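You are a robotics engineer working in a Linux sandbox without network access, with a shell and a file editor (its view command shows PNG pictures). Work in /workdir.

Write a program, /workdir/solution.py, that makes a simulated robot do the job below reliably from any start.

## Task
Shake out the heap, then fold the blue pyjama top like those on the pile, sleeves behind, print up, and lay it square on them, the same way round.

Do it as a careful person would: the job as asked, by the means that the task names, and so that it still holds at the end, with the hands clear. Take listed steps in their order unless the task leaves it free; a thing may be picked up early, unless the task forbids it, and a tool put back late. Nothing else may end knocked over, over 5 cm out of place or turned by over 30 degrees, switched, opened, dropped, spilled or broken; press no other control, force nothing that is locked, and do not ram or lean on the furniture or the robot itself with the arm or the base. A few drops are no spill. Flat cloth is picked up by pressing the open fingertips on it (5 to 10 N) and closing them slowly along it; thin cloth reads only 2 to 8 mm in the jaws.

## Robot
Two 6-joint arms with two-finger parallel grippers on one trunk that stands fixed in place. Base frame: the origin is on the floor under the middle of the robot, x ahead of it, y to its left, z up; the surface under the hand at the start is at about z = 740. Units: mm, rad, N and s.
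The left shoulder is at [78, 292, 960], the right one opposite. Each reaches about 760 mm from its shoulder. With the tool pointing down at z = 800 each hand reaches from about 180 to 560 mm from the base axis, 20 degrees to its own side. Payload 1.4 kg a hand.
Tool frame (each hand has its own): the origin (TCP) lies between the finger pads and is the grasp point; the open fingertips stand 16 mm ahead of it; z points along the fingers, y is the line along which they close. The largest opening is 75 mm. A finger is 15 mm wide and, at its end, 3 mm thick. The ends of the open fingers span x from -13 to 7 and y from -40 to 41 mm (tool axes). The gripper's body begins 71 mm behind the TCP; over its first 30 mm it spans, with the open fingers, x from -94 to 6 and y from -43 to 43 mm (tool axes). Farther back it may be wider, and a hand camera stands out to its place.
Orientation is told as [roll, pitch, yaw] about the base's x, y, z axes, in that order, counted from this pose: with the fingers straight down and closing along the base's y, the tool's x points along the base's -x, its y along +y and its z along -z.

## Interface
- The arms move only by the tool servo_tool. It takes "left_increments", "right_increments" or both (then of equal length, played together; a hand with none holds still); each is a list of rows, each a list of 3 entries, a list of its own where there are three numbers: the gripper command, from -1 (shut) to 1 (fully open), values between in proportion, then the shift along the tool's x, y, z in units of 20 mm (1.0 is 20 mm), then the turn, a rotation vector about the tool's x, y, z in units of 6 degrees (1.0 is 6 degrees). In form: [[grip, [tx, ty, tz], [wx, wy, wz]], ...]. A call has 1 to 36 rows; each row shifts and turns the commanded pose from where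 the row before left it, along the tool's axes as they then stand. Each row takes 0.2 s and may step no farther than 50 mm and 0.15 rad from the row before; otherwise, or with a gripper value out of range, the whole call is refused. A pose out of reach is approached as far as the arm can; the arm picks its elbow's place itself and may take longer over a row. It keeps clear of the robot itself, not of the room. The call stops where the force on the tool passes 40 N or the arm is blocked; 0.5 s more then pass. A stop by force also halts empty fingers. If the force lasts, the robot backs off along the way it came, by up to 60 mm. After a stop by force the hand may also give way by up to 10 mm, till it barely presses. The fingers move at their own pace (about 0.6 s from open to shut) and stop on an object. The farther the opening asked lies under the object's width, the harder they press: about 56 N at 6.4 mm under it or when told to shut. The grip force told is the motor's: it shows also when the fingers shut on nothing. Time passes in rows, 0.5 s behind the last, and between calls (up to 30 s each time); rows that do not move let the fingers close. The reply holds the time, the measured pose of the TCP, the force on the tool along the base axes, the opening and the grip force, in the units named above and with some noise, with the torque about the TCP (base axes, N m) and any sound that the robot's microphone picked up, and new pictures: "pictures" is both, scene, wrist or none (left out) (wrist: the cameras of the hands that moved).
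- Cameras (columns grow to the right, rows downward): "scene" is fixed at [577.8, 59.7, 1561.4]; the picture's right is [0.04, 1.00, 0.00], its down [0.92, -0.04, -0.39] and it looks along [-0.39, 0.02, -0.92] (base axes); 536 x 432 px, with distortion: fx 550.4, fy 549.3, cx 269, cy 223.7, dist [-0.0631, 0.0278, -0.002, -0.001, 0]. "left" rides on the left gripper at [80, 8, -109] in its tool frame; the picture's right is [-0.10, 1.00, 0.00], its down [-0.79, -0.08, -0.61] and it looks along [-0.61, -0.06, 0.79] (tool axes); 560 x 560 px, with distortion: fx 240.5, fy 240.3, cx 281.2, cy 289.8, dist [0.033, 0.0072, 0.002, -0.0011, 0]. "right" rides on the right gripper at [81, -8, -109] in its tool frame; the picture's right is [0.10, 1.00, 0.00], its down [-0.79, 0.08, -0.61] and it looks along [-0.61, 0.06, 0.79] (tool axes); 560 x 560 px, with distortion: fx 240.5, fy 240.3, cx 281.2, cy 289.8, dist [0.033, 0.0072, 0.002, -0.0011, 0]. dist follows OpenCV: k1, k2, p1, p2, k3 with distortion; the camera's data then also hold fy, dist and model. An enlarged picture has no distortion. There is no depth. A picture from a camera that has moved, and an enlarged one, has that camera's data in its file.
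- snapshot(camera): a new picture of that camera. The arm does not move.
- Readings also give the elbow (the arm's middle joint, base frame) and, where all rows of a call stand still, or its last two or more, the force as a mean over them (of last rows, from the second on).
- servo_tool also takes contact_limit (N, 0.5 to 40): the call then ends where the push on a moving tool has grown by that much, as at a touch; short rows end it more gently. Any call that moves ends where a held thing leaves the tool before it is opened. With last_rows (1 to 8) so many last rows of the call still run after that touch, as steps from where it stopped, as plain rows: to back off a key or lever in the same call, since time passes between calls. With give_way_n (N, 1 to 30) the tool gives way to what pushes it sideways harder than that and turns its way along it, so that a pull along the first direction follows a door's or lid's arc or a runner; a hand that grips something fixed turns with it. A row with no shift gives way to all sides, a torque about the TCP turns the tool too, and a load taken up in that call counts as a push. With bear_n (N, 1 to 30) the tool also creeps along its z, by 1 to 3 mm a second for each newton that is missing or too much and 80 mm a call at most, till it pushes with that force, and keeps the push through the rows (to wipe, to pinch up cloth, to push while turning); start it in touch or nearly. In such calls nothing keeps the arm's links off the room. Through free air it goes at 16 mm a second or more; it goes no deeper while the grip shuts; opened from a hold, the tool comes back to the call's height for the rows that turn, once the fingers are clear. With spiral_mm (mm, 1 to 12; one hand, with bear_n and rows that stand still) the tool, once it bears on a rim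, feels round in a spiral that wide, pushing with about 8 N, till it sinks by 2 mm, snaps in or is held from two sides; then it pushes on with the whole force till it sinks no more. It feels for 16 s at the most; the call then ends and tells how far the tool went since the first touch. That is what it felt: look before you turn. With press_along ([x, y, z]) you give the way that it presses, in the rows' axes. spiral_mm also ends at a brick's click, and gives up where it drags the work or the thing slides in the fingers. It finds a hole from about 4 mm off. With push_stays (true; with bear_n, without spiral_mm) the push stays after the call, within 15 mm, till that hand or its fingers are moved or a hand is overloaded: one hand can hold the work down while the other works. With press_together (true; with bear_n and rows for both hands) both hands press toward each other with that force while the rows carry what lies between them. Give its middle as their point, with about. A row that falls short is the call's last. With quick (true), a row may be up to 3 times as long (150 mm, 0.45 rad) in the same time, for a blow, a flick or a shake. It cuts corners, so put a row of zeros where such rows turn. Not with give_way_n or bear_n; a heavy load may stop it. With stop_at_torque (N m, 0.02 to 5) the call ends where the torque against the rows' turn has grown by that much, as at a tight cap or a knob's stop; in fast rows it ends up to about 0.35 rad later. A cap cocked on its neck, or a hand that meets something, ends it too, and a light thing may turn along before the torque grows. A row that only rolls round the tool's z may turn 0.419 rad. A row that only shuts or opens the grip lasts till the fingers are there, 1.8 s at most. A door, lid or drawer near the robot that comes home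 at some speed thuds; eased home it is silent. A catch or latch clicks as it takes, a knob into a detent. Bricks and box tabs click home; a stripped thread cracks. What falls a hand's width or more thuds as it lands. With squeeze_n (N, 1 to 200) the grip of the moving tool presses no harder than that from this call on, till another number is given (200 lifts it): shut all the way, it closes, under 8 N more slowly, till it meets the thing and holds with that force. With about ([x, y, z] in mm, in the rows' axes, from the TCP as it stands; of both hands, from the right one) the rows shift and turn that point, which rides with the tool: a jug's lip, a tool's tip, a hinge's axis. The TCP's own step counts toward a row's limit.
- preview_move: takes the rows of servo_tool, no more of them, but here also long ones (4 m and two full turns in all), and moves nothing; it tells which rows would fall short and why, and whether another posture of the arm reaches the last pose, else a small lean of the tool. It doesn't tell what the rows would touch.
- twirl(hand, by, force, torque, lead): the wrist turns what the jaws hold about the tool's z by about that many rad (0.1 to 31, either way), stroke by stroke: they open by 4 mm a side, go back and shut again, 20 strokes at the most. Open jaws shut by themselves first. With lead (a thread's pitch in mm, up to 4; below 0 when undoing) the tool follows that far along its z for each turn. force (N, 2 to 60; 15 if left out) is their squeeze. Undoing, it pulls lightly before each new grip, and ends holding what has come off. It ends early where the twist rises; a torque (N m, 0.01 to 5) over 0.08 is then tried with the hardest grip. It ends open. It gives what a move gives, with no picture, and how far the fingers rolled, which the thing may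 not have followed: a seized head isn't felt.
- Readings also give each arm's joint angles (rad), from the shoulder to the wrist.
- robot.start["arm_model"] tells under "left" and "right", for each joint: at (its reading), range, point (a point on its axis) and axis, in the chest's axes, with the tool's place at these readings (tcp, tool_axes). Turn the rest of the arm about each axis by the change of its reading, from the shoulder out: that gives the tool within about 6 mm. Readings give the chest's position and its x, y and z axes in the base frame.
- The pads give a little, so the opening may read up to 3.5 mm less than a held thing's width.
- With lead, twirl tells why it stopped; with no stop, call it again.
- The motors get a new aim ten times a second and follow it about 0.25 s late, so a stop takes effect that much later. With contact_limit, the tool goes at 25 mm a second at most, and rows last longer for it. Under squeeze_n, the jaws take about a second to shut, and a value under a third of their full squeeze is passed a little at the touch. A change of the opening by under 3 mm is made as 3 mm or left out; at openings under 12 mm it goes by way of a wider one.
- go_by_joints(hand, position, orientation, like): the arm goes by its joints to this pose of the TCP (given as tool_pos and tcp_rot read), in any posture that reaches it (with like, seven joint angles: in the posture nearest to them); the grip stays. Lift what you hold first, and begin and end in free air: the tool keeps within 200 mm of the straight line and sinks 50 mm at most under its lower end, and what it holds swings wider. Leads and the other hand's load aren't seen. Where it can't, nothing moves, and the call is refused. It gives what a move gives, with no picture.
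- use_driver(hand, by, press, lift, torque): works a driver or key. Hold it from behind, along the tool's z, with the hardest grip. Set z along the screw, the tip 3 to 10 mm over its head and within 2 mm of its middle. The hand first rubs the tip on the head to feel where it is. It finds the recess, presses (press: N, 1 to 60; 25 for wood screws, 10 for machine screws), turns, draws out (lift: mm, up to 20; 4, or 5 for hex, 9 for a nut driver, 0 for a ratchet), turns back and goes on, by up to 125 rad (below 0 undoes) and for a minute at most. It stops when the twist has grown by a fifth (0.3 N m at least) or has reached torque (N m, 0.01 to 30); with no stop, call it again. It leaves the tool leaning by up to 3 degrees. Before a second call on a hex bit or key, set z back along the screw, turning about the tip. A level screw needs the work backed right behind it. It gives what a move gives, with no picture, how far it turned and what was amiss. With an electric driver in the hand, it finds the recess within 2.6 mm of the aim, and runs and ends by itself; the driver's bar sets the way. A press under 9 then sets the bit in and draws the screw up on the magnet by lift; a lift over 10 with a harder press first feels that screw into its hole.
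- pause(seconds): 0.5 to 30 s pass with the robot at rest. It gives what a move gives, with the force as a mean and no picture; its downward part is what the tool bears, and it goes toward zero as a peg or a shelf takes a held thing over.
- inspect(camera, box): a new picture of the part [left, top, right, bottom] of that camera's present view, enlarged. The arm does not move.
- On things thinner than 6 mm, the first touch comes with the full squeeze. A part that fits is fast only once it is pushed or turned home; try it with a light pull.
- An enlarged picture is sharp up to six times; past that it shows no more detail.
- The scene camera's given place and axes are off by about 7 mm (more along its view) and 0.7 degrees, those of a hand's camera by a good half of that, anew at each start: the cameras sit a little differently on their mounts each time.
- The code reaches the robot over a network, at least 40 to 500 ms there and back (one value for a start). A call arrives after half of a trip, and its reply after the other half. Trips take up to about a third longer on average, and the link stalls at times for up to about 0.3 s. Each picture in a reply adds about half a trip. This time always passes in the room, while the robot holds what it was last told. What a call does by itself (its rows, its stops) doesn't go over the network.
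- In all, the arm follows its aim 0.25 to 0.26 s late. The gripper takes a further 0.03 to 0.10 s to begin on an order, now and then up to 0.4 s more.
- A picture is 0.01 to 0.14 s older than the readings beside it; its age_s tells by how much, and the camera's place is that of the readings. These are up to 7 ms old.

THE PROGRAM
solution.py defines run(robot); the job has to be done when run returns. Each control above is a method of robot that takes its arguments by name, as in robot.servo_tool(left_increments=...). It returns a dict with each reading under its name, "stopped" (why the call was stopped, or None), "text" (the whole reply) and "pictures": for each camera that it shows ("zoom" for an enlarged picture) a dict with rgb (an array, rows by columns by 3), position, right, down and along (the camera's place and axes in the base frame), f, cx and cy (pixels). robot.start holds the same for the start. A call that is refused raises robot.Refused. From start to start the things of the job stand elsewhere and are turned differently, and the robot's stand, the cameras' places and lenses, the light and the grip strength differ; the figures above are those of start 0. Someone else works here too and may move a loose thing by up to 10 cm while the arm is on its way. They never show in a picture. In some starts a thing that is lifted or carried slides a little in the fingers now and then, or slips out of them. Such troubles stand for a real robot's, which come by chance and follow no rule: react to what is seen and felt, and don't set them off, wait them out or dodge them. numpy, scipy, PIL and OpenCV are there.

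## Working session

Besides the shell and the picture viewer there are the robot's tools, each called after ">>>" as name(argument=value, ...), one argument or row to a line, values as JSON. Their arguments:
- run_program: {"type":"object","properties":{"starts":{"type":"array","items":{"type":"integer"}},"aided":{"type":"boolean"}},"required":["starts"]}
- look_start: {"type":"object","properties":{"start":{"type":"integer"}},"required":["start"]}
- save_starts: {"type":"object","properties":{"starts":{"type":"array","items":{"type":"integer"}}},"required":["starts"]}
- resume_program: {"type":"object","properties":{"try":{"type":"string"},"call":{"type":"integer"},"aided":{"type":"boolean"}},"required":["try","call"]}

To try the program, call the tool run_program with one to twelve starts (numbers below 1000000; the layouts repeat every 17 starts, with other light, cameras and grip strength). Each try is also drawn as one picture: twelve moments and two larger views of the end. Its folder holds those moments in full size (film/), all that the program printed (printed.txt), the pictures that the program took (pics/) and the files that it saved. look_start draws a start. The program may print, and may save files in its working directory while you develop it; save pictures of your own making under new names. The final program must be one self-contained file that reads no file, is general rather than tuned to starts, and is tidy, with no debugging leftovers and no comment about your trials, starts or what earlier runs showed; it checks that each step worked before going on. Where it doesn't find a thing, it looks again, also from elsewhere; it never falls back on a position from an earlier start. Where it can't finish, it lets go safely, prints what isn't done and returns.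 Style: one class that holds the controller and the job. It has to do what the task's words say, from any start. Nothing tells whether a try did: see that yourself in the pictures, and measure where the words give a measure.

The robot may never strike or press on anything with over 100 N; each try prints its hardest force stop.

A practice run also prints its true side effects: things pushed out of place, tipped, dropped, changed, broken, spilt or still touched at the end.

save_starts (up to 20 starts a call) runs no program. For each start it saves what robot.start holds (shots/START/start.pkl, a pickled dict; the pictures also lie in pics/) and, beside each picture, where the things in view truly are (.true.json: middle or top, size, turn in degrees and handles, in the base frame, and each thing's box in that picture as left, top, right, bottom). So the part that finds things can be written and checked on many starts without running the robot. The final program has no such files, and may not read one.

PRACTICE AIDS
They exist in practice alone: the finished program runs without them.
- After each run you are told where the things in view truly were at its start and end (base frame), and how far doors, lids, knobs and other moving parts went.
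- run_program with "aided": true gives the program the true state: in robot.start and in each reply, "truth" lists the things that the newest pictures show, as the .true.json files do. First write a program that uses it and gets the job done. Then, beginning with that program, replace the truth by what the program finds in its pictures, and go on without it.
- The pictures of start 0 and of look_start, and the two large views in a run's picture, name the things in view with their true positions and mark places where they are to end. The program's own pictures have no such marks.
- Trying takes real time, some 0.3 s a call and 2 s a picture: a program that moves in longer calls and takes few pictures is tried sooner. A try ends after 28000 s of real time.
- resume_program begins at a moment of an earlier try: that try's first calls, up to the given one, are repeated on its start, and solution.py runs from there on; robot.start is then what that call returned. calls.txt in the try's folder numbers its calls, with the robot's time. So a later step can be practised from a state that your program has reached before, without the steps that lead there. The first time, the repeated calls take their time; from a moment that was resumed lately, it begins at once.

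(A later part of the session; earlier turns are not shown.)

```bash
cd /workdir; cat dev/b_arm.py dev/c_eye.py
```

```text
class TopFolder:
    """The controller of both arms and their cameras, and the folding job."""

    def __init__(self, robot):
        self.robot = robot
        self.reply = robot.start
        self.wrist_error = {hand: np.zeros(6) for hand in HANDS}
        self.mount_error = {hand: np.zeros(3) for hand in HANDS}
        self.seat_error = {hand: np.zeros(3) for hand in HANDS}
        self.opening = {hand: float(self.reply[hand + "_finger_gap"]) for hand in HANDS}
        self.sent = {hand: self.read_pose(hand) for hand in HANDS}
        self.white = {}
        self.room_yaw = None
        self.table = None

    # ------------------------------------------------------------------ postures

    def read_pose(self, hand):
        rotation = Rotation.from_euler("xyz", self.reply[hand + "_tcp_rot"]).as_matrix() @ FINGERS_DOWN
        return np.array(self.reply[hand + "_tool_pos"], float), rotation

    def shifted(self, hand, pose, sign):
        """Turns a pose as read into the true one (sign 1), or a true one into its reading (sign -1)."""
        joints = joints_for(hand, pose)
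        return pose_for(hand, joints + sign * self.wrist_error[hand]) if joints[2] > FOREARM_BEND else pose[:2]

    def pose(self, hand):
        return self.shifted(hand, self.read_pose(hand), 1)

    def aim(self, hand):
        return self.shifted(hand, self.sent[hand], 1)

    def strains(self, poses, floor=TABLE_Z):
        """By how much poses (about mm) pass the margins kept from the joints' ends, the platform and the table.

        The second result tells how far the two arms come inside the margin between them.
        """
        own, centres = [], {}
        for hand, pose in poses.items():
            joints = joints_for(hand, pose)
            centres[hand] = spheres(hand, pose, joints)
            joints = joints - self.wrist_error[hand]
            beyond = np.abs(centres[hand][:, :2]) - PLATFORM[:2]
            clear = np.sqrt((np.maximum(beyond, 0) ** 2).sum(axis=1) + (centres[hand][:, 2] - PLATFORM[2]) ** 2)
            clear += 0.6 * np.clip(beyond.max(axis=1), -60, 0)
            own += [(0.1 - np.minimum(joints - JOINT_MIN, JOINT_MAX - joints)) * 120, PLATFORM_GAP - clear,
                    TABLE_GAP + floor - centres[hand][:, 2]]
        mutual = 45 - sphere_gaps(centres["left"], centres["right"]).min(axis=1) if len(poses) == 2 else np.zeros(1)
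        return np.maximum(np.concatenate(own), 0), np.maximum(mutual, 0)

    def arranged(self, points, wishes, guesses=None, twist=15.0, lean=25.0, level=1.0, floor=TABLE_Z, rises=(0,)):
        """Poses with the fingertips at points that fit the arms, turned as near to the wished rotations as can be.

        twist and lean tell by how many degrees they may readily differ; level, how far (sine) the closing line may
        slope. Gives the cost and the poses; the cost is infinite where they do not fit.
        """
        hands, guesses = list(points), guesses or wishes

        def poses_of(values):
            return {hand: on_tips(points[hand], from_rotvec(values[3 * index:][:3]) @ guesses[hand])
                    for index, hand in enumerate(hands)}

        def misfit(values):
            poses = poses_of(values)
            parts = [values / 1.2]
            for rise in rises:
                own, mutual = self.strains({hand: raised(pose, rise) for hand, pose in poses.items()}, floor)
                parts += [own, mutual / 8]
            for hand, (_, rotation) in poses.items():
                turned = wrap(bearing(rotation[:, 1]) - bearing(wishes[hand][:, 1]))
                parts += [[turned / twist, rotation[2, 1] / level], (rotation - wishes[hand])[:, 2] / np.radians(lean)]
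            return np.concatenate(parts)

        fit = least_squares(misfit, np.zeros(3 * len(hands)), x_scale=0.3, ftol=1e-3, xtol=1e-3, max_nfev=40)
        poses = poses_of(fit.x)
        own, mutual = self.strains(poses, floor)
        return (fit.cost if own.max() < 7 and mutual.max() < 38 else np.inf), poses

    def eased(self, hand, pose):
        """The pose, leant and turned as far as the arm needs to fit."""
        if self.strains({hand: pose})[0].max() < 7:
            return pose
        point = tips_of(pose) - UP * 9 * abs(pose[1][2, 0])
        cost, poses = self.arranged({hand: point}, {hand: pose[1]})
        if np.isinf(cost):
            raise Unfinished("a place is out of the %s arm's reach" % hand)
        return poses[hand]

    # ------------------------------------------------------------------ moves

    def play(self, paths, **options):
        """Plays lists of (position, rotation, opening), one entry a row; tells whether all of it was done."""
        count = len(next(iter(paths.values())))
        if count > 36:
            return (self.play({hand: path[:count // 2] for hand, path in paths.items()}, **options)
                    and self.play({hand: path[count // 2:] for hand, path in paths.items()}, **options))
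        ends, rows = {}, {}
        for hand, path in paths.items():
            position, rotation = self.sent[hand]
            rows[hand + "_increments"] = steps = []
            for entry in path:
                next_position, next_rotation = self.shifted(hand, entry, -1)
                steps.append([float(np.clip(entry[2] / 37.5 - 1, -1, 1)),
                              (rotation.T @ (next_position - position) / 20).tolist(),
                              (to_rotvec(rotation.T @ next_rotation) / np.radians(6)).tolist()])
                position, rotation = next_position, next_rotation
            ends[hand] = position, rotation
        self.reply = self.robot.servo_tool(**rows, **options)
        done = not self.reply["stopped"] and "out of reach" not in self.reply["text"]
        for hand, path in paths.items():
            self.sent[hand] = ends[hand] if done else self.read_pose(hand)
            self.opening[hand] = path[-1][2]
        return done

    @staticmethod
    def between(hand, start, end, count, by_joints):
        shares = np.arange(1, count + 1) / count
        if by_joints:
            first, last = joints_for(hand, start), joints_for(hand, end)
            return [pose_for(hand, first + (last - first) * share) for share in shares]
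        twist = to_rotvec(start[1].T @ end[1])
        return [(start[0] + (end[0] - start[0]) * share, start[1] @ from_rotvec(twist * share)) for share in shares]

    def rows_through(self, ways, step, by_joints=False, max_turn=0.135):
        """Cuts equally long lists of poses into rows that the hands can play together."""
        paths = {hand: [] for hand in ways}
        here = {hand: self.aim(hand) for hand in ways}
        for index in range(len(next(iter(ways.values())))):
            count = 1
            while True:
                legs = {hand: self.between(hand, here[hand], ways[hand][index], count, by_joints) for hand in ways}
                need = max(max(np.linalg.norm(b[0] - a[0]) / step, np.linalg.norm(to_rotvec(a[1].T @ b[1])) / max_turn)
                           for hand, leg in legs.items() for a, b in zip([here[hand]] + leg, leg))
                if need <= 1:
                    break
                if count > 100:
                    raise Unfinished("there is no smooth way to a pose")
                count = max(count + 1, int(count * need))
            for hand, leg in legs.items():
                paths[hand] += [pose + (self.opening[hand],) for pose in leg]
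                here[hand] = leg[-1]
        return paths

    def move(self, ways, step=45.0, by_joints=False, settle=0, **options):
        """Moves hands through poses ({hand: pose or list of poses}), then rests for some rows."""
        ways = {hand: [self.eased(hand, pose) for pose in (way if isinstance(way, list) else [way])]
                for hand, way in ways.items()}
        paths = self.rows_through(ways, step, by_joints, 0.4 if options.get("quick") else 0.135)
        return self.play({hand: path + path[-1:] * settle for hand, path in paths.items()}, **options)

    def least_gap(self, paths):
        """The least free space between the arms along paths; a hand that has none stands still."""
        count = len(next(iter(paths.values())))
        return min(gap_between({hand: paths[hand][row] if hand in paths else self.aim(hand) for hand in HANDS})
                   for row in range(count))

    def travel(self, poses, **options):
        """Moves free hands to poses by their joints: together, or one after the other where that is safer."""
        ways = {hand: [self.eased(hand, pose)] for hand, pose in poses.items()}
        if len(poses) == 2:
            plans = [ways] + [{hand: (way if hand == first else [self.aim(hand)]) + way for hand, way in ways.items()}
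                              for first in HANDS]
            ways = max(plans, key=lambda plan: min(self.least_gap(self.rows_through(plan, 45, True)), 45) // 5)
        return self.move(ways, by_joints=True, settle=1, **options)

    def jaws(self, hands, opening):
        return self.play({hand: [self.aim(hand) + (opening,)] for hand in hands})

    def holds(self, hand):
        return self.reply[hand + "_finger_gap"] > 0.7

    def park(self, hand):
        self.travel({hand: radial_pose(hand, 230, 0, 1090, 25)})

    # --------------------------------------------------------------- cameras

    def view_of(self, camera, picture):
        """A picture with its lens and, for a hand's camera, the joints and the camera's seat on the tool."""
        left, _, right = np.linalg.svd(np.array([picture["right"], picture["down"], picture["along"]], float).T)
        view = dict(camera=camera, rgb=self.balanced(camera, picture["rgb"]), position=np.array(picture["position"], float),
                    rotation=left @ right, dist=np.array(picture.get("dist", np.zeros(5)), float),
                    lens=np.array([[picture["f"], 0, picture["cx"]],
                                   [0, picture.get("fy", picture["f"]), picture["cy"]], [0, 0, 1]], float))
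        if camera in HANDS:
            position, rotation = self.read_pose(camera)
            view["joints"] = joints_for(camera, (position, rotation))
            view["seat"] = rotation.T @ (view["position"] - position), rotation.T @ view["rotation"]
        view["lines"] = self.find_lines(view)
        return view

    def balanced(self, camera, rgb):
        """The picture with the pale surroundings of that camera's first picture as grey of value 1."""
        rgb = rgb.astype(np.float32)
        if camera not in self.white:
            value = rgb.mean(axis=2)
            self.white[camera] = np.median(rgb[value > np.percentile(value, 75)], axis=0)
        return rgb / self.white[camera]

    @staticmethod
    def rays(view, pixels):
        """Unit rays through pixels, in the camera's axes."""
        flat = cv2.undistortPoints(np.asarray(pixels, float).reshape(-1, 1, 2), view["lens"], view["dist"])
        rays = np.c_[flat.reshape(-1, 2), np.ones(len(flat))]
        return rays / np.linalg.norm(rays, axis=1)[:, None]

    @staticmethod
    def project(view, points):
        """Pixels at which points appear; far outside the picture for points that the lens doesn't cover."""
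        local = (points - view["position"]) @ view["rotation"]
        depth = np.maximum(local[..., 2], 1e-3)
        x, y = local[..., 0] / depth, local[..., 1] / depth
        covered = x * x + y * y < 3.5
        x, y = np.where(covered, x, 2.0), np.where(covered, y, 2.0)
        k1, k2, p1, p2, k3 = view["dist"]
        r2 = x * x + y * y
        gain = 1 + r2 * (k1 + r2 * (k2 + r2 * k3))
        u = view["lens"][0, 0] * (x * gain + 2 * p1 * x * y + p2 * (r2 + 2 * x * x)) + view["lens"][0, 2]
        v = view["lens"][1, 1] * (y * gain + p1 * (r2 + 2 * y * y) + 2 * p2 * x * y) + view["lens"][1, 2]
        return np.where(covered, u, -99).astype(np.float32), np.where(covered, v, -99).astype(np.float32)

    def find_lines(self, view):
        """Straight edges of the room: the rays to their two ends and their lengths in pixels."""
        rgb = cv2.GaussianBlur(view["rgb"], (0, 0), 0.8)
        grey = rgb.mean(axis=2)
        white = np.percentile(grey, 99)
        stretched = np.clip((grey / white - 0.25) * 340, 0, 255).astype(np.uint8)
        found = cv2.createLineSegmentDetector(0, 0.8, 0.6, 0.6).detect(stretched)[0]
        ends = np.zeros((0, 2, 2)) if found is None else found.reshape(-1, 2, 2)
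        other = (rgb.max(axis=2) < 0.3 * white) | (rgb[..., 2] > 1.3 * rgb[..., 0])
        other = cv2.dilate(other.astype(np.uint8), np.ones((9, 9)))
        along = ends[:, :1] + (ends[:, 1:] - ends[:, :1]) * np.linspace(0, 1, 7)[:, None]
        on_other = ndimage.map_coordinates(other, [along[..., 1], along[..., 0]], order=0, mode="nearest")
        length = np.linalg.norm(ends[:, 0] - ends[:, 1], axis=1)
        keep = (length > 18) & (on_other.mean(axis=1) < 0.5)
        if not keep.any():
            return np.zeros((0, 3)), np.zeros((0, 3)), np.zeros(0)
        return self.rays(view, ends[keep, 0]), self.rays(view, ends[keep, 1]), length[keep]

    @staticmethod
    def line_planes(view):
        """Normals of the planes through the camera and each line, and how far (rad) each may be off."""
        first, second, length = view["lines"]
        normals = np.cross(first, second)
        return normals / np.linalg.norm(normals, axis=1)[:, None], 0.002 + 0.35 / length

    def line_score(self, view, rotations, blur):
        """How well the lines run along the room's axes under each camera-to-room rotation."""
        normals, error = self.line_planes(view)
        off = np.abs(np.einsum("mij,nj->mni", rotations, normals)).min(axis=2)
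        return (np.sqrt(view["lines"][2]) * np.exp(-0.5 * (off / np.hypot(error, blur)) ** 2)).sum(axis=1)

    def align(self, view, guess, leeway, blurs):
        """Refines a camera-to-room rotation on the lines; gives it with its information matrix."""
        normals, error = self.line_planes(view)
        rotation = guess
        for blur in blurs:
            turned = normals @ rotation.T
            axis = np.abs(turned).argmin(axis=1)
            off, spread = turned[np.arange(len(turned)), axis], np.hypot(error, blur)
            weight = 1 / spread ** 2 / (1 + (off / spread / 2) ** 2) ** 2
            slope = np.cross(turned, np.eye(3)[axis])
            information = slope.T @ (slope * weight[:, None]) + np.eye(3) / leeway ** 2
            pull = slope.T @ (weight * off) + to_rotvec(rotation @ guess.T) / leeway ** 2
            rotation = from_rotvec(-np.linalg.solve(information, pull)) @ rotation
        return rotation, information

    def camera_pose(self, view, wrist_error, mount_error):
        position, rotation = pose_for(view["camera"], view["joints"] + wrist_error)
        seat = view["seat"][0] + self.seat_error[view["camera"]]
        return position + rotation @ seat, rotation @ from_rotvec(mount_error) @ view["seat"][1]

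    def seat_camera(self, hand, views):
        """Finds where a camera truly sits on its hand from where the open fingertips show in its views."""
        views = [view for view in views if view["camera"] == hand]
        grey = np.max([cv2.GaussianBlur(view["rgb"].mean(axis=2), (0, 0), 0.6) for view in views], axis=0)
        seat, rotation = views[0]["seat"]
        on_tool = dict(views[0], position=seat, rotation=from_rotvec(self.mount_error[hand]) @ rotation)
        tips = []
        for side in (-1, 1):
            grid = Frame((0, side * OPEN_TIP[1]), 0, (-35, 30), (-18, 18), 0.25)
            patch = cv2.remap(grey, *self.project(on_tool, grid.points(OPEN_TIP[2])), cv2.INTER_LINEAR)
            finger = grid.cells(patch <= (np.percentile(patch, 3) + np.percentile(patch, 80)) / 2)
            tips.append(at_height(grid.xy(*finger[finger[:, 0] > finger[:, 0].max() - 2].mean(axis=0)), OPEN_TIP[2]))
        scale = 2 * OPEN_TIP[1] / np.linalg.norm(tips[1] - tips[0])
        error = OPEN_TIP * (1, 0, 1) - scale * (np.mean(tips, axis=0) - seat) - seat
        if np.linalg.norm(error) < 20:
            self.seat_error[hand] = error

    def calibrate(self, views):
        """Finds the room's yaw and the offsets of the wrist joints from the room's straight lines."""
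        views = [view for view in views if view["camera"] in HANDS and len(view["lines"][2]) > 10]
        span = np.radians(np.arange(-7.5, 7.6, 1.5))
        leans = from_rotvec(np.stack(np.meshgrid(span, span, [0.0]), -1).reshape(-1, 3))
        yaws = np.arange(-45, 45, 1.5)
        tries = np.array([turn(2, -yaw) for yaw in yaws])[:, None] @ leans
        scores = [self.line_score(view, tries.reshape(-1, 3, 3) @ view["rotation"], 0.012).reshape(len(yaws), -1)
                  for view in views]
        yaw = yaws[np.argmax(ndimage.gaussian_filter1d(sum(score.max(axis=1) for score in scores), 1, mode="wrap"))]
        tries = (np.array([turn(2, -yaw - step) for step in np.arange(-6, 6.1, 1.5)])[:, None] @ leans).reshape(-1, 3, 3)
        measured = []
        for view in views:
            guesses = tries @ view["rotation"]
            best = np.argsort(-self.line_score(view, guesses, 0.012))[:6]
            fits = [self.align(view, guess, 0.07, (0.02, 0.012, 0.008, 0.004, 0.002, 0, 0)) for guess in guesses[best]]
            rotation, information = max(fits, key=lambda fit: self.line_score(view, fit[0][None], 0.002)[0])
            spread = np.linalg.inv(information) + np.eye(3) * np.radians(0.25) ** 2
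            measured.append((view, rotation, np.linalg.cholesky(np.linalg.inv(spread)).T))

        def unpack(values, hand):
            own = values[1 + 6 * HANDS.index(hand):][:6]
            return np.r_[0, 0, 0, own[:3]], own[3:]

        def misfit(values):
            parts = [values[1:] / np.radians([3, 3, 3, 0.4, 0.4, 0.4] * 2)]
            for view, rotation, weight in measured:
                modelled = turn(2, -values[0]) @ self.camera_pose(view, *unpack(values, view["camera"]))[1]
                off = weight @ to_rotvec(rotation @ modelled.T)
                parts.append(off / (1 + off @ off / 9) ** 0.4)
            return np.concatenate(parts)

        fit = least_squares(misfit, np.r_[yaw, np.zeros(12)], x_scale=np.r_[1, np.full(12, 0.02)])
        self.room_yaw = fit.x[0]
        for hand in HANDS:
            self.wrist_error[hand], self.mount_error[hand] = unpack(fit.x, hand)
            self.seat_camera(hand, views)

    def locate(self, view):
        """Gives a view its true place and axes."""
        to_room = turn(2, -self.room_yaw)
        if view["camera"] in HANDS:
            hand = view["camera"]
            _, rotation = self.camera_pose(view, self.wrist_error[hand], self.mount_error[hand])
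            refined = to_room.T @ self.align(view, to_room @ rotation, 0.007, (0.015, 0.008, 0.004, 0.002, 0))[0]
            sag = to_rotvec(refined @ rotation.T)[:2] @ unit(np.degrees(view["joints"][0]) + 90)
            wrist_error = self.wrist_error[hand] + [0, 0, 0, sag, 0, 0]
            view["position"] = self.camera_pose(view, wrist_error, self.mount_error[hand])[0]
            view["rotation"] = refined
        return view
```

```bash
cd /workdir; cat dev/d_map.py dev/e_hand.py
```

```text
    @staticmethod
    def colours(view):
        """Masks of a picture: the blue top with its print, other coloured things, the robot's dark parts."""
        red, green, blue = cv2.GaussianBlur(view["rgb"], (0, 0), 0.7).transpose(2, 0, 1)
        top = (blue > 1.45 * red + 0.015) & (blue > 1.15 * green)
        top = ndimage.binary_fill_holes(cv2.morphologyEx(top.astype(np.uint8), cv2.MORPH_CLOSE, np.ones((3, 3))))
        brightest, dullest = np.maximum(np.maximum(red, green), blue), np.minimum(np.minimum(red, green), blue)
        other = ~top & (brightest > 1.5 * dullest + 0.03)
        dark = cv2.morphologyEx((~top & ~other & (brightest < 0.4)).astype(np.uint8), cv2.MORPH_OPEN, np.ones((4, 4)))
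        return top, other, cv2.dilate(dark, np.ones((7, 7))) > 0

    def blue_cells(self, view, grid, z):
        """Which cells of a grid at height z a view shows, and which of them are blue."""
        top, _, dark = self.colours(view)
        u, v = self.project(view, grid.points(z))
        seen = cv2.remap((~dark).astype(np.uint8), u, v, cv2.INTER_NEAREST) > 0
        return seen, cv2.remap(top.astype(np.float32), u, v, cv2.INTER_LINEAR, borderMode=cv2.BORDER_REPLICATE) > 0.5

    def outline_shift(self, view, outline, point, spread):
        """How far an outline (grid, mask, z) lies off near a point in a close view, and how well it then fits."""
        grid, mask, z = outline
        patch = Frame(point, 0, *[(-2 * spread, 2 * spread)] * 2, 1.0)
        seen, blue = self.blue_cells(view, patch, z)
        wider = Frame(point, 0, *[(-2 * spread - 24, 2 * spread + 24)] * 2, 1.0)
        cells = (grid.st(wider.points(z)) - (grid.s[0], grid.t[0])) / grid.cell
        known = ndimage.map_coordinates(mask.astype(np.float32), cells.transpose(2, 0, 1), order=1)
        weight = seen * np.exp(-np.add.outer(patch.s ** 2, patch.t ** 2) / (2 * spread ** 2))
        if weight.sum() < 300:
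            return np.zeros(2), 1.0
        match = cv2.matchTemplate(2 * known - 1, (weight * (2 * blue - 1) / weight.sum()).astype(np.float32), cv2.TM_CCORR)
        shifts = np.stack(np.meshgrid(*[np.arange(24, -25, -1.0)] * 2, indexing="ij"), axis=-1)
        best = np.unravel_index(np.argmax(match - 3.3e-3 / spread * (shifts ** 2).sum(axis=2)), match.shape)
        return shifts[best], float(match[best])

    def silhouette(self, views, grid, z):
        """The cells of a grid at height z that are blue in every view that shows them."""
        blue, bare = np.zeros(grid.shape, bool), np.zeros(grid.shape, bool)
        for view in views:
            seen, is_top = self.blue_cells(view, grid, z)
            blue |= seen & is_top
            bare |= seen & ~is_top
        labels, count = ndimage.label(ndimage.binary_opening(blue & ~bare))
        if count == 0:
            return np.zeros(grid.shape, bool)
        return ndimage.binary_fill_holes(labels == 1 + np.argmax(np.bincount(labels.ravel())[1:]))

    def print_frame(self, view, near, z):
        """The garment's frame, from its print at height z near a point, or None if a view doesn't show it whole."""
        grid = Frame(near, 0, (-260, 260), (-260, 260), 1.25)
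        u, v = self.project(view, grid.points(z))
        red, _, blue = cv2.remap(view["rgb"], u, v, cv2.INTER_LINEAR).transpose(2, 0, 1)
        top, _, dark = (cv2.remap(mask.astype(np.uint8), u, v, cv2.INTER_NEAREST) > 0 for mask in self.colours(view))
        labels, count = ndimage.label(top & ~dark & (red > 0.8 * blue))
        areas = np.bincount(labels.ravel())[1:] * grid.cell ** 2
        if count < 4 or not 2000 < areas.max() < 4000:
            return None
        spots = np.array([grid.cells(labels == index + 1).mean(axis=0) for index in np.argsort(-areas)[:12]])
        seen, stars = (spots[1:] - spots[0]) @ [1, 1j], STARS @ [1, 1j]
        turned = np.exp(1j * np.radians(np.arange(0, 360, 3)))[:, None] * stars
        off = np.abs(turned[..., None] - seen)
        off = off[np.minimum(off.min(axis=2), 15).sum(axis=1).argmin()]
        found = off.min(axis=1) < 11
        if found.sum() < 3:
            return None
        heading = np.degrees(np.angle(np.vdot(stars[found], seen[off.argmin(axis=1)[found]])))
        return Frame(Frame(grid.xy(*spots[0]), heading).xy(*-MOON), heading)

    def look(self, centre, hands=HANDS):
        """Moves hands to where their cameras overlook a place, and gives their located views."""
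        poses = {}
        for hand in hands:
            offset = centre - ARM_BASE[hand][:2]
            radius = np.clip(np.linalg.norm(offset) - 260, 200, 420)
            poses[hand] = radial_pose(hand, radius, bearing(offset), 1110, 27)
        self.travel(poses, pictures="wrist")
        return [self.locate(self.view_of(hand, self.reply["pictures"][hand])) for hand in hands]


    # ---------------------------------------------------------------- grasps

    def grasps_at(self, points, closings, twist=15.0, tilt=5.0, floor=TABLE_Z):
        """Poses with level fingertips at points that close about along bearings (None: any), or None."""
        choices = []
        for hand, point in points.items():
            outward = azimuth(hand, point)
            off = 0.0 if closings[hand] is None else wrap(closings[hand] - 90 - outward, 180)
            offs = [off] + ([off - np.sign(off) * 180] if abs(off) > 60 else [])
            choices.append([(attitude(outward + off, tilt), attitude(outward + off / 2, 20)) for off in offs])
        options = [self.arranged(points, *({hand: own[part] for hand, own in zip(points, choice)} for part in (0, 1)),
                                 twist=twist, level=0.04, floor=floor, rises=(0, 50))
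                   for choice in itertools.product(*choices)]
        cost, poses = min(options, key=lambda option: option[0])
        return poses if np.isfinite(cost) else None

    def ways_through(self, stations, turned=0.0, heading=None, twist=15.0):
        """Poses through stations ({hand: fingertip point}, tilt) for hands that turn their load by so many degrees.

        The fingers lean toward the heading, or away from the arm's base.
        """
        last = {hand: self.aim(hand)[1] for hand in stations[0][0]}
        closings = {hand: bearing(rotation[:, 1]) + turned for hand, rotation in last.items()}
        ways = {hand: [] for hand in last}
        for points, tilt in stations:
            toward = {hand: azimuth(hand, point) if heading is None else heading for hand, point in points.items()}
            wishes = {hand: attitude(toward[hand], tilt, closings[hand] - 90 - toward[hand]) for hand in points}
            cost, poses = self.arranged(points, wishes, last, twist=twist)
            if np.isinf(cost):
                raise Unfinished("the arms cannot carry the top along its way %s" % points)
            for hand, pose in poses.items():
                ways[hand].append(pose)
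                last[hand] = pose[1]
        return ways

    def close_view(self, hand):
        view = self.view_of(hand, self.reply["pictures"][hand])
        view["position"], view["rotation"] = self.camera_pose(view, self.wrist_error[hand], self.mount_error[hand])
        return view

    def pinch(self, grasps, outline, opening=40.0, hover=70.0, force=5.5, shares=(1, 1, 0), spread=22, mark=None):
        """Presses the open fingertips on cloth and closes them along it, after a close look at its outline.

        Gives, for each hand that holds cloth, the shift by which the look corrected its place.
        """
        for hand in grasps:
            self.opening[hand] = opening
        if not self.travel({hand: raised(pose, hover) for hand, pose in grasps.items()}, pictures="wrist"):
            return {}
        shifts, above = {}, {}
        for hand, (position, rotation) in grasps.items():
            view, point = self.close_view(hand), tips_of(grasps[hand])
            shift, match = self.outline_shift(view, outline, point, spread)
            slant = (point - view["position"])[:2] / (view["position"][2] - point[2])
            shifts[hand] = shift - slant * (slant @ shift) / (slant @ slant + 0.5) if match > 0.8 else np.zeros(2)
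            seen = mark and self.print_frame(view, mark[0].xy(*MOON), mark[1])
            if seen:
                along = unit(mark[2])
                moved = seen.xy(*MOON) - mark[0].xy(*MOON)
                shifts[hand] = shifts[hand] + along * np.clip(along @ (moved - shifts[hand]), -25, 25)
                self.note("mark", moved, round(wrap(seen.heading - mark[0].heading), 1))
            above[hand] = position + at_height(shifts[hand] - 16 * rotation[:2, 2], 22), rotation
            self.note("shift", hand, shift, shifts[hand], round(match, 2))
        if not self.move(above, step=30, settle=2):
            return {}
        paths = {}
        for hand in grasps:
            position, rotation = self.aim(hand)
            aim = position + at_height(0.7 * np.clip(position - self.pose(hand)[0], -12, 12), -22)
            paths[hand] = [(aim - UP * sink, rotation, opening) for sink in (-4, 6, 12, 12)]
        if not self.play(paths):
            return {}
        for hand in grasps:
            position, rotation = self.aim(hand)
            give = np.sum((position - ARM_BASE[hand])[:2] ** 2) / ARM_STIFFNESS
            aim = at_height(position, self.pose(hand)[0][2] - np.clip(force * give, 9, 30))
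            paths[hand] = [(aim, rotation, opening * share) for share in shares]
        self.play(paths)
        return {hand: shifts[hand] for hand in grasps if self.holds(hand)}

    def let_go(self, hands, opening=30.0, rise=70.0):
        self.jaws(hands, opening)
        self.move(self.ways_through([({hand: tips_of(self.aim(hand)) + UP * rise for hand in hands}, 10)], twist=40))

    def shake(self, hands, stroke, times):
        aims = {hand: self.aim(hand) for hand in hands}
        self.play({hand: [(position + share * stroke, rotation, 0.0) for share in [1, 0] * times]
                   for hand, (position, rotation) in aims.items()}, quick=True)

    @staticmethod
    def abreast(frame, stations):
        """Stations of both hands side by side, from (s, height over the table, distance apart, tilt) in a frame."""
        return [({hand: at_height(frame.xy(s, side * width / 2), TABLE_Z + height) for hand, side in zip(HANDS, (1, -1))},
                 tilt) for s, height, width, tilt in stations]

    def pair(self, frame, stations, toe_in=0.0):
        """Poses of both hands abreast that lean along a frame's heading, turned toward each other by toe_in."""
        ways = {hand: [] for hand in HANDS}
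        for points, tilt in self.abreast(frame, stations):
            for hand, side in zip(HANDS, (1, -1)):
                ways[hand].append(self.eased(hand, on_tips(points[hand], attitude(frame.heading - side * toe_in, tilt))))
        return ways
```

```bash
cd /workdir; cat dev/g_pile.py dev/z_dev.py dev/common.py dev/common2.py dev/exp9.py
```

```text
    # ------------------------------------------------------------------ pile

    def draw_pile(self, pile, goal):
        """Presses the right hand's open fingertips on the pile and slides it round the arm's base to a frame."""
        base = ARM_BASE["right"][:2]
        first, last = pile.origin - base, goal.origin - base
        swing, twist = wrap(bearing(last) - bearing(first)), wrap(goal.heading - pile.heading)
        grip = pile.st(pile.origin - np.clip(np.linalg.norm(first) - 520, 0, 85) * unit(bearing(first)))
        count = int(np.clip(np.linalg.norm(last - first) / 70, 1, 8)) + 1
        points, headings = [], []
        for share in np.linspace(0, 1, count):
            radius = np.linalg.norm(first) * (1 - share) + np.linalg.norm(last) * share
            radius += max(370 - radius, 0) * np.sin(np.pi * share)
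            frame = Frame(base + radius * unit(bearing(first) + swing * share), pile.heading + twist * share)
            points.append(at_height(frame.xy(*grip), PILE_Z))
            headings.append(bearing(first) + (swing - twist) * 0.3 + twist * share)
        way = []
        for point, heading in zip(points, headings):
            cost, poses = self.arranged({"right": point}, {"right": attitude(heading, 0)},
                                        {"right": way[-1][1] if way else attitude(heading, 20)}, twist=3, level=0.02)
            if np.isinf(cost):
                return False
            way.append(poses["right"])
        self.opening["right"] = 75.0
        if not self.travel({"right": raised(way[0], 50)}):
            return False
        self.move({"right": raised(way[0], 5)}, step=25, settle=1)
        depth = self.press_depth
        self.move({"right": raised(way[0], -depth - np.clip(self.pose("right")[0] - way[0][0] - 5, -8, 8)[2])}, step=15, settle=1)
        start, sunk = self.pose("right")[0], self.aim("right")[0][2] - way[0][0][2]
        self.move({"right": [raised(pose, sunk) for pose in way[1:]]}, step=22, settle=1)
        short = (way[-1][0] - way[0][0]) - (self.pose("right")[0] - start)
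        self.move({"right": (self.aim("right")[0] + at_height(short, 0), way[-1][1])}, step=22, settle=1)
        position, rotation = self.pose("right")
        return self.move({"right": [(at_height(position, self.aim("right")[0][2]), rotation), (position + UP * 70, rotation)]}, step=30)

    def push_way(self, pile, goal):
        """Poses in which the right hand's open fingers push the pile's side straight to a frame, or None."""
        way = pile.st(goal.origin)
        axis = int(abs(way[1]) > abs(way[0]))
        inward = np.eye(2)[axis] * np.sign(way[axis])
        touch = -way / abs(way[axis]) * PILE_HALF[axis] - 9 * inward
        twist = wrap(goal.heading - pile.heading)
        options = []
        for about, tilt in ((0, 24), (180, -4)):
            poses, total = [], 0.0
            for share, back in ((0, 28), (0, 0), (0.5, 0), (1, 0), (1, 22)):
                frame = Frame(pile.xy(*way * share), pile.heading + twist * share)
                normal = frame.heading + bearing(inward)
                cost, found = self.arranged({"right": at_height(frame.xy(*(touch - back * inward)), TABLE_Z + 9)},
                                            {"right": attitude(normal + about, tilt)}, twist=2, lean=10, level=0.2)
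                pose = found["right"]
                leading = np.degrees(np.arcsin(pose[1][:2, 2] @ unit(normal)))
                total += cost if leading > abs(tilt) - 12 and abs(pose[1][2, 1]) < 0.4 else np.inf
                poses.append(raised(pose, 37 * abs(pose[1][2, 1])))
                if np.isinf(total):
                    break
            if np.isfinite(total) and abs(joints_for("right", poses[0])[5] - joints_for("right", poses[-1])[5]) < 2.5:
                options.append((total, poses))
        return min(options, key=lambda option: option[0])[1] if options else None

    def push_plan(self, pile, home):
        """The next push that brings the pile home, straight or by way of one more, and the frame that it leads to."""
        def slant(start, end):
            way = np.abs(pile.st(end) - pile.st(start))
            return np.degrees(np.arctan2(way.min(), way.max()))

        reach = np.linalg.norm(home.origin - pile.origin)
        twist = np.clip(wrap(home.heading - pile.heading), -reach / 7, reach / 7)
        grid = Frame((pile.origin + home.origin) / 2, pile.heading, (-400, 401), (-400, 401), max(reach / 14, 6))
        options = [(-1e3, home.origin)] if slant(pile.origin, home.origin) < 25 else []
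        for stop in grid.points(0).reshape(-1, 3)[:, :2]:
            legs = np.linalg.norm(stop - pile.origin), np.linalg.norm(home.origin - stop)
            if min(legs) > reach / 8 and sum(legs) < 1.7 * reach and self.on_table(stop) > 90:
                slants = slant(pile.origin, stop), slant(stop, home.origin)
                if max(slants) < 22:
                    options.append((np.dot(legs, 1 + np.array(slants) / 40), stop))
        for _, stop in sorted(options, key=lambda option: option[0])[:60]:
            share = np.linalg.norm(stop - pile.origin) / (np.linalg.norm(stop - pile.origin) + np.linalg.norm(home.origin - stop))
            between = Frame(stop, pile.heading + twist * share)
            way = self.push_way(pile, between)
            if way and (share == 1 or self.push_way(between, Frame(home.origin, pile.heading + twist))):
                return way, between
        return None, pile

    def push_pile(self, way):
        self.opening["right"] = 75.0
        if self.travel({"right": raised(way[0], 80)}):
            self.move({"right": way[:-1]}, step=18, settle=1)
            self.move({"right": [way[-1], raised(way[-1], 90)]}, step=30)

import os, time, pickle
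np.set_printoptions(precision=1, suppress=True, linewidth=200)
KNOWN = ['t', 'chest position', 'chest axes', 'stops so far'] + [h + '_' + k for h in HANDS for k in ('tool_pos', 'tcp_rot', 'ft_force', 'moment', 'finger_gap', 'gripper_force', 'joint angles', 'elbow', 'mean force')]
class Dev(TopFolder):
    def __init__(s, robot):
        s.logf = open('log.txt', 'w'); s.t0 = time.time(); s.nd = 0
        s.N = int(os.getcwd().split('start')[-1].split('_')[0])
        super().__init__(robot)
    def log(s, *a):
        s.logf.write(' '.join(str(x) for x in a) + '\n'); s.logf.flush()
    note = log
    def play(s, paths, **kw):
        ok = super().play(paths, **kw); L = s.reply
        if len(next(iter(paths.values()))) <= 36:
            s.log('t %.1f real %d' % (L['t'], time.time() - s.t0), [l for l in L['text'].split('\n') if l.split(':')[0] not in KNOWN and 'joints allow' not in l] or '',
              *['| %s %s e%s F%s g%s' % (h[0], np.round(p[-1][0]).astype(int), np.round(s.pose(h)[0] - p[-1][0]).astype(int), np.round(L[h+'_ft_force']).astype(int), L[h+'_finger_gap']) for h, p in paths.items()])
        return ok
    def dump(s, name, views, **extra):
        s.nd += 1
        pickle.dump(dict(state={k: v for k, v in s.__dict__.items() if k not in ('robot', 'logf', 'reply') and not isinstance(v, Frame)}, views=views, truth=s.reply.get('truth'), **extra), open('%02d_%s.pkl' % (s.nd, name), 'wb'))
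class Exp0(Dev):
    def survey(s):
        views = [s.view_of(c, p) for c, p in s.reply['pictures'].items() if c != 'scene']; s.truth_pile = None
        for l, r in [((330, -5, 1030, 12, 30), (330, -10, 1030, 12, -30)), ((380, -35, 1060, 23, -30), (320, -55, 1060, 15, 30)), ((220, -25, 1110, 32), (220, 25, 1110, 32))]:
            s.move(dict(left=radial_pose('left', *l), right=radial_pose('right', *r)), by_joints=True, settle=1, pictures='wrist')
            views += [s.view_of(c, p) for c, p in s.reply['pictures'].items()]
            for t in s.reply.get('truth', []):
                if 'orange' in t['name']: s.truth_pile = t
        s.calibrate(views)
        return [s.locate(v) for v in views]
    def T(s, key='blue'):
        for t in s.reply.get('truth', []):
            if key in t['name']: s.log('   T', {k: v for k, v in t.items() if k not in ('box',)})
class Exp1(Exp0):
    def ok(s, h, p): return s.strains({h: p})[0].max() < 4
    def see(s, name, frame, centre_s=200, z=744, hands=HANDS):
        views = s.look(frame.xy(centre_s, 0), hands); s.T()
        g = Frame(frame.origin, frame.heading, (centre_s - 350, centre_s + 350), (-350, 350))
        s.views = views; m = s.silhouette(views, g, z); s.dump(name, views, frame=(frame.origin, frame.heading))
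        return g, m, z
    def cuffs(s, views, V):
        g = Frame((450, 0), 0, (-350, 350), (-550, 450)); m = s.silhouette(views[2:], g, 744); P = g.cells(m)
        H = cv2.convexHull(P.astype(np.float32))[:, 0]; D = np.linalg.norm(H[:, None] - H, axis=2); i, j = np.unravel_index(D.argmax(), D.shape)
        ends = sorted([g.xy(*H[i]), g.xy(*H[j])], key=lambda p: -p[1]); a = bearing(ends[0] - ends[1]); o = {}
        for h, e, sg, inset in zip(HANDS, ends, (1, -1), (V['linset'], 20)):
            o[h] = at_height(e - sg * inset * unit(a), 743)
        gr = s.grasps_at(o, dict(left=a + 90 + V['lturn'], right=a + 90), 20); s.log('gap', gap_between(gr), 'closing', [round(wrap(bearing(gr[h][1][:, 1]) - a - 90, 180)) for h in HANDS])
        return s.pinch(gr, (g, m, 744), opening=35, hover=120)
    def stretch(s, L, x, z, tilt, widths, toe):
        for w in widths:
            s.move(s.pair(L, [(x, z, w, tilt)], toe), settle=1)
            got = np.linalg.norm(np.subtract(*[tips_of(s.pose(h)) for h in HANDS])); s.log('width', w, got)
            if w - got > 22: break
        return min(w, got + 10)
    def show(s, name, ways):
        s.log(name, 'tilt/closing', {h: [(round(np.degrees(np.arccos(-p[1][2, 2]))), round(bearing(p[1][:, 1]))) for p in w] for h, w in ways.items()}, 'gap', round(s.least_gap(s.rows_through(ways, 35))) if len(ways['left']) > 1 else round(gap_between({h: w[0] for h, w in ways.items()})))
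    def pile(s):
        for t in s.reply.get('truth', []):
            if 'orange' in t['name']: s.truth_pile = t
        return Frame(s.truth_pile['centre'], s.truth_pile['yaw'] + 90)
    def over(s, ctr, name=None):
        h = 'right'; r = np.linalg.norm(ctr - ARM_BASE[h][:2]); az = azimuth(h, ctr)
        s.travel({h: radial_pose(h, max(r - 130, 230), az, 1060, 15)}, pictures='wrist'); s.T(); s.T('orange'); Q = s.pile()
        if name == 'end': s.score(Q)
        if name: s.dump(name, [s.locate(s.view_of(h, s.reply['pictures'][h]))], frame=(Q.xy(114.5, 0), Q.heading + 180))
        return Q
    def on_table(s, p): return 999
    def score(s, Q):
        t = next((t for t in s.reply.get('truth', []) if t['name'].startswith('blue')), None)
        if t: s.log('SCORE', 'corners', Q.st(np.array(t['corners'])).round().astype(int).tolist(), 'neck', Q.st(np.array(t['neck'])).round(), 'top', t['top_z'], 'own', Q.st(np.array(t['own_corners'])).round().astype(int).tolist())
class Exp(Exp1):
    spin = 0
    def pair(s, frame, stations, toe_in=0.0):
        ways = {hand: [] for hand in HANDS}
        for points, tilt in s.abreast(frame, stations):
            for hand, side in zip(HANDS, (1, -1)):
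                ways[hand].append(s.eased(hand, on_tips(points[hand], attitude(frame.heading - side * toe_in, tilt, s.spin * (side < 0)))))
        return ways
    def cuffs(s, views, V):
        g = Frame((450, 0), 0, (-350, 350), (-550, 450)); m = s.silhouette(views[2:], g, 744); P = g.cells(m)
        H = cv2.convexHull(P.astype(np.float32))[:, 0]; D = np.linalg.norm(H[:, None] - H, axis=2); i, j = np.unravel_index(D.argmax(), D.shape)
        ends = sorted([g.xy(*H[i]), g.xy(*H[j])], key=lambda p: -p[1]); a = bearing(ends[0] - ends[1])
        o = dict(left=at_height(Frame(ends[0], a).xy(-10, 0), 743), right=at_height(Frame(ends[1], a).xy(*V['rat']), 743))
        gr = s.grasps_at(o, dict(left=a + 50, right=a + 90 + V['po']), 20); s.log('gap', gap_between(gr), 'axis', round(a), 'closing', [round(wrap(bearing(gr[h][1][:, 1]) - a - 90)) for h in HANDS])
        return s.pinch(gr, (g, m, 744), opening=V['copen'], hover=120)
    def garment(s, near, z):
        Fs = [F for F in (s.print_frame(v, near, z) for v in s.views) if F]
        return Frame(np.mean([F.origin for F in Fs], 0), bearing(sum(unit(F.heading) for F in Fs))) if Fs else None
    def spread(s, V):
        views = s.survey(); s.home = s.pile(); held = s.cuffs(views, V); s.log('held', held)
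        L = Frame((0, -10), 0)
        s.move({h: raised(s.aim(h), 120) for h in HANDS}); c0 = bearing(s.aim('right')[1][:, 1]); s.spin = V['sp']
        s.move(s.pair(L, [(450, 260, 350, 30)], 15), by_joints=True); w = s.stretch(L, 440, 350, 35, (420, 460, 500), 15); s.shake(HANDS, -80 * UP, 2)
        s.log('twist', round(c0), round(bearing(s.aim('right')[1][:, 1])))
        s.move(s.pair(L, [(660, 350, w, 60)], 15), step=35, settle=2)
        s.move(s.pair(L, [(640, 295, w, 55), (545, 185, w, 40), (430, 75, w, 20), (345, 15, w, 5)], 15), step=V['astep']); s.spin = 0
        s.let_go(HANDS)
        O = g, m, _ = s.see('flap', L, 450); P = g.cells(m); P = P[P[:, 0] > P[:, 0].max() - 110]; o = {}; C = []
        for h, sg in zip(HANDS, (1, -1)):
            c = P[np.argmax(P[:, 0] + 0.8 * sg * P[:, 1])]; C.append(c - (V['hin'][0], sg * V['hin'][1]))
            o[h] = at_height(L.xy(*C[-1]), 742)
        w = np.linalg.norm(C[0] - C[1]); s.log('hem', C, w)
        held = s.pinch(s.grasps_at(o, dict(left=90, right=90), 25), O, opening=35); s.log('held', held)
        assert len(held) == 2
        s.move(s.pair(L, [(560, 150, w - 10, 30), (460, 400, w - 10, 45)], 10)); w = s.stretch(L, 460, 480, 55, (w + 10,), 10); s.shake(HANDS, -80 * UP, 2)
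        st = [(x, z, w, t) for x, z, t in V['B']]
        ways = s.ways_through(s.abreast(L, st), heading=0, twist=25); s.show('B', ways)
        s.move({h: ways[h][0] for h in HANDS}, step=35, settle=V['rest'], pictures='scene')
        s.move({h: ways[h][1:] for h in HANDS}, step=V['bstep'], settle=1)
        s.let_go(HANDS, 25, 70)
        O = g, m, _ = s.see('flat', Frame(L.xy(V['B'][0][0], 0), 180))
        F = s.garment(g.xy(165, 0), 746); P = F.st(g.xy(*g.cells(m).T))
        s.log('FLAT heading', round(F.heading), 'top', P[:, 0].min().round(), 'end', P[:, 0].max().round(), 'neck', s.neck(F), 'sides', [[int(f(P[abs(P[:, 0] - a) < 4, 1])) for f in (np.min, np.max)] for a in (220, 260, 300, 340)])
        return F, O
    def neck(s, F):
        t = next((t for t in s.reply.get('truth', []) if t['name'].startswith('blue')), None)
        return t and (F.st(np.array(t['neck'])).round(), F.st(np.array(t['own_corners'])).round().astype(int).tolist())
    def reversal(s, V, S, w, base, turned):
        hr = V['hr']; end = -95 + V['lopen'] / 2 - V['pull']
        ways = s.ways_through(s.abreast(S, [(-90, 345 + base, w, 30)]), turned, twist=25); s.move(ways, settle=2); s.log('width', w, np.linalg.norm(np.subtract(*[tips_of(s.pose(h)) for h in HANDS])))
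        s.robot.snapshot(camera='scene'); rev = 88
        st = [(-70, 305, w, 30), (5, 250, w, 35), (rev + V['over'], hr, w, 45), (rev - V['flat'], hr - 2, w, 45), (rev - hr * 0.55 - V['flat'] / 2, hr * 0.5, w, 35), (end + 12, 34, w, V['etilt']), (end, V['ez'], w, V['etilt'])]
        ways = s.ways_through(s.abreast(S, [(a, b + base, c, d) for a, b, c, d in st]), heading=S.heading, twist=25); s.show('rev', ways)
        s.move(ways, step=V['rstep'], settle=1, pictures='scene')
        s.release(V, S.heading)
    def release(s, V, heading):
        s.jaws(HANDS, V['ropen']); away = {h: at_height(unit(heading + sg * 90), 0) for h, sg in zip(HANDS, (1, -1))}
        s.move({h: backed(s.aim(h), 30) for h in HANDS}, step=20)
        s.move(s.ways_through([({h: tips_of(s.aim(h)) + away[h] * 30 + UP * 70 for h in HANDS}, 10)], twist=40), step=30)
    def line(s, V, F, O, a, M):
        T = V['T']; s.log('line', a)
        gr = s.grasps_at({h: at_height(F.xy(a[h], T), 743) for h in HANDS}, {h: F.heading + 90 for h in HANDS}, 15); s.show('line', {h: [gr[h]] for h in HANDS})
        held = s.pinch(gr, O, opening=V['lopen'], force=V['force'], spread=30, mark=M and (M, 754, F.heading + 90)); s.log('held', held)
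        assert len(held) == 2
        w = a['left'] - a['right']; N0 = Frame(F.xy((a['left'] + a['right']) / 2, T), F.heading - 90)
        s.move(s.ways_through(s.abreast(N0, [(5, 60, w, 10), (30, 200, w + 5, 20), (40, 340, w + 5, 30)]), twist=25), step=40)
        return w + V['taut'], N0
    def fetch(s, goal):
        s.park('left'); s.press_depth = 26; s.log('drawn', s.draw_pile(s.home, goal)); Q = s.over(goal.origin, 'pile'); s.T('green')
        return Q
    def planK(s, V, F, O):
        g, m, _ = O; P = F.st(g.xy(*g.cells(m).T)); a = V['L']; W = P[abs(P[:, 0] - 260) < 10, 1]
        C = dict(left=(a, W.min() + V['mside']), right=(a, W.max() - V['mside'])); w = C['right'][1] - C['left'][1]; s.log('mid', C)
        gr = s.grasps_at({h: at_height(F.xy(*C[h]), 742) for h in HANDS}, {h: F.heading + V['mclose'] for h in HANDS}, 25); s.show('mid', {h: [gr[h]] for h in HANDS})
        held = s.pinch(gr, O, opening=V['mopen'], force=V['force'], mark=(F, 746, F.heading)); s.log('held', held)
        assert len(held) == 2
        G = Frame(F.xy(a, (W.max() + W.min()) / 2), F.heading + 180); w += V['mtaut']
        s.move(s.ways_through(s.abreast(G, [(0, 100, w, 15), (0, 200, w, 25), (0, 290, w, 30)]), twist=25), step=40); s.shake(HANDS, -40 * UP, 1)
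        s.log('width', w, np.linalg.norm(np.subtract(*[tips_of(s.pose(h)) for h in HANDS])))
        E = V['E']; Hf = Frame(Frame(V['linemid'], E).xy(-105, 92), E)
        ways = s.ways_through(s.abreast(Hf, [(a, b, w, c) for a, b, c in V['C']]), wrap(E - G.heading), twist=25); s.show('C', ways)
        s.move({h: ways[h][0] for h in HANDS}, step=35, settle=3, pictures='scene')
        s.move({h: ways[h][1:] for h in HANDS}, step=30, settle=1); s.let_go(HANDS, 25, 70)
        F = Frame(Hf.xy(228, 0), E + 180); Q = s.fetch(Frame(V['pile'], V['PE']))
        g, m, _ = O = s.see('hem', F, 120, 748); P = g.cells(m); ts = np.arange(-90, 91, 10); k = np.polyfit(ts, [P[abs(P[:, 1] - t) < 5, 0].max() for t in ts], 1)
        F = Frame(F.xy(k[1] - 217, 0), F.heading - np.degrees(np.arctan(k[0]))); M = s.garment(F.xy(165, 0), 754); Lc = 217
        if M: Lc = 217 + 165 - F.st(M.xy(*MOON))[0]; skew = wrap(M.heading - F.heading); hd = F.heading + skew / 2; F = Frame(Frame(M.xy(*MOON), hd).xy(*-MOON), hd); s.log('skew', round(skew))
        P = F.st(g.xy(*P.T)); W = P[abs(P[:, 0] - Lc + 22) < 8, 1]
        s.log('HALF L', round(Lc), 'neck', s.neck(F), 'fold ends', W.min().round(), W.max().round(), 'packet', P.min(0).round(), P.max(0).round())
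        line = P[abs(P[:, 1] - V['T']) < 6, 0]
        a = dict(right=np.clip(2 * Lc - 416, 26, 50) + V['sin'], left=line.max() - V['hemin']); w, N0 = s.line(V, F, O, a, M)
        S = Frame(Q.xy(Lc / 2 - (a['left'] + a['right']) / 2 + V['fwd'], 0), Q.heading + 90); s.reversal(V, S, w, 42, wrap(S.heading - N0.heading))
        return Q
def run(robot):
    s = Exp(robot); V = VAR[s.N]; s.log(s.N, V)
    try:
        F, O = s.spread(V); Q = s.planK(V, F, O)
        s.park('left'); Q = s.over(Q.origin, 'end'); home = s.home
        for k in range(0):
            if np.linalg.norm(Q.origin - home.origin) < 15: break
            t0 = time.time(); way, to = s.push_plan(Q, home); s.log('push', Q.origin, Q.heading, '->', to.origin, round(to.heading), 'cpu', round(time.time() - t0, 1), way and [round(np.degrees(np.arccos(-p[1][2, 2]))) for p in way])
            if not way: break
            s.push_pile(way); Q = s.over(to.origin, 'end'); s.T('green')
        s.log('home', home.origin, home.heading, 'at', Q.origin, Q.heading)
    except Exception as e:
        import traceback; s.log('EXC', repr(e)[:200], [(f.name, f.lineno) for f in traceback.extract_tb(e.__traceback__)])
B1 = [(715, 455, 70), (690, 415, 65), (600, 320, 55), (500, 215, 45), (400, 110, 30), (312, 14, 10)]
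C2 = [(290, 250, 45), (260, 205, 45), (150, 140, 35), (50, 55, 25), (10, 12, 20)]
K = dict(rat=(20, 0), po=0, sp=0, copen=35, astep=38, hin=(8, 20), B=B1, rest=4, bstep=30, L=217, mside=20, mclose=0, mopen=36, mtaut=10, C=C2, E=-55, PE=-60, linemid=(450, 80), pile=(480, -210),
         T=94, sin=20, hemin=18, lopen=44, force=7, hr=196, pull=6, taut=6, over=15, flat=15, etilt=30, ez=16, rstep=25, ropen=25, fwd=6)
VAR = {3: dict(K, rat=(8, -5)), 5: dict(K, sp=70, etilt=55), 11: dict(K, sp=-70, lopen=34), 14: dict(K, po=-60, sp=70, etilt=55, lopen=34), 15: dict(K, po=-60, taut=16), 20: dict(K, po=-90, mtaut=22, etilt=65, ez=22),
       22: dict(K, po=45, hemin=12, taut=16), 28: dict(K, rat=(16, -35), mside=14, etilt=55, pull=16), 8: dict(K, rat=(26, -62), lopen=34, taut=16, etilt=55), 13: dict(K, po=45, sp=70, mopen=28, pull=16),
       4: dict(K, rat=(16, -35), sp=70, mtaut=22, force=9), 6: dict(K, rat=(10, -8), po=-45, copen=26, etilt=55, over=30)}
```

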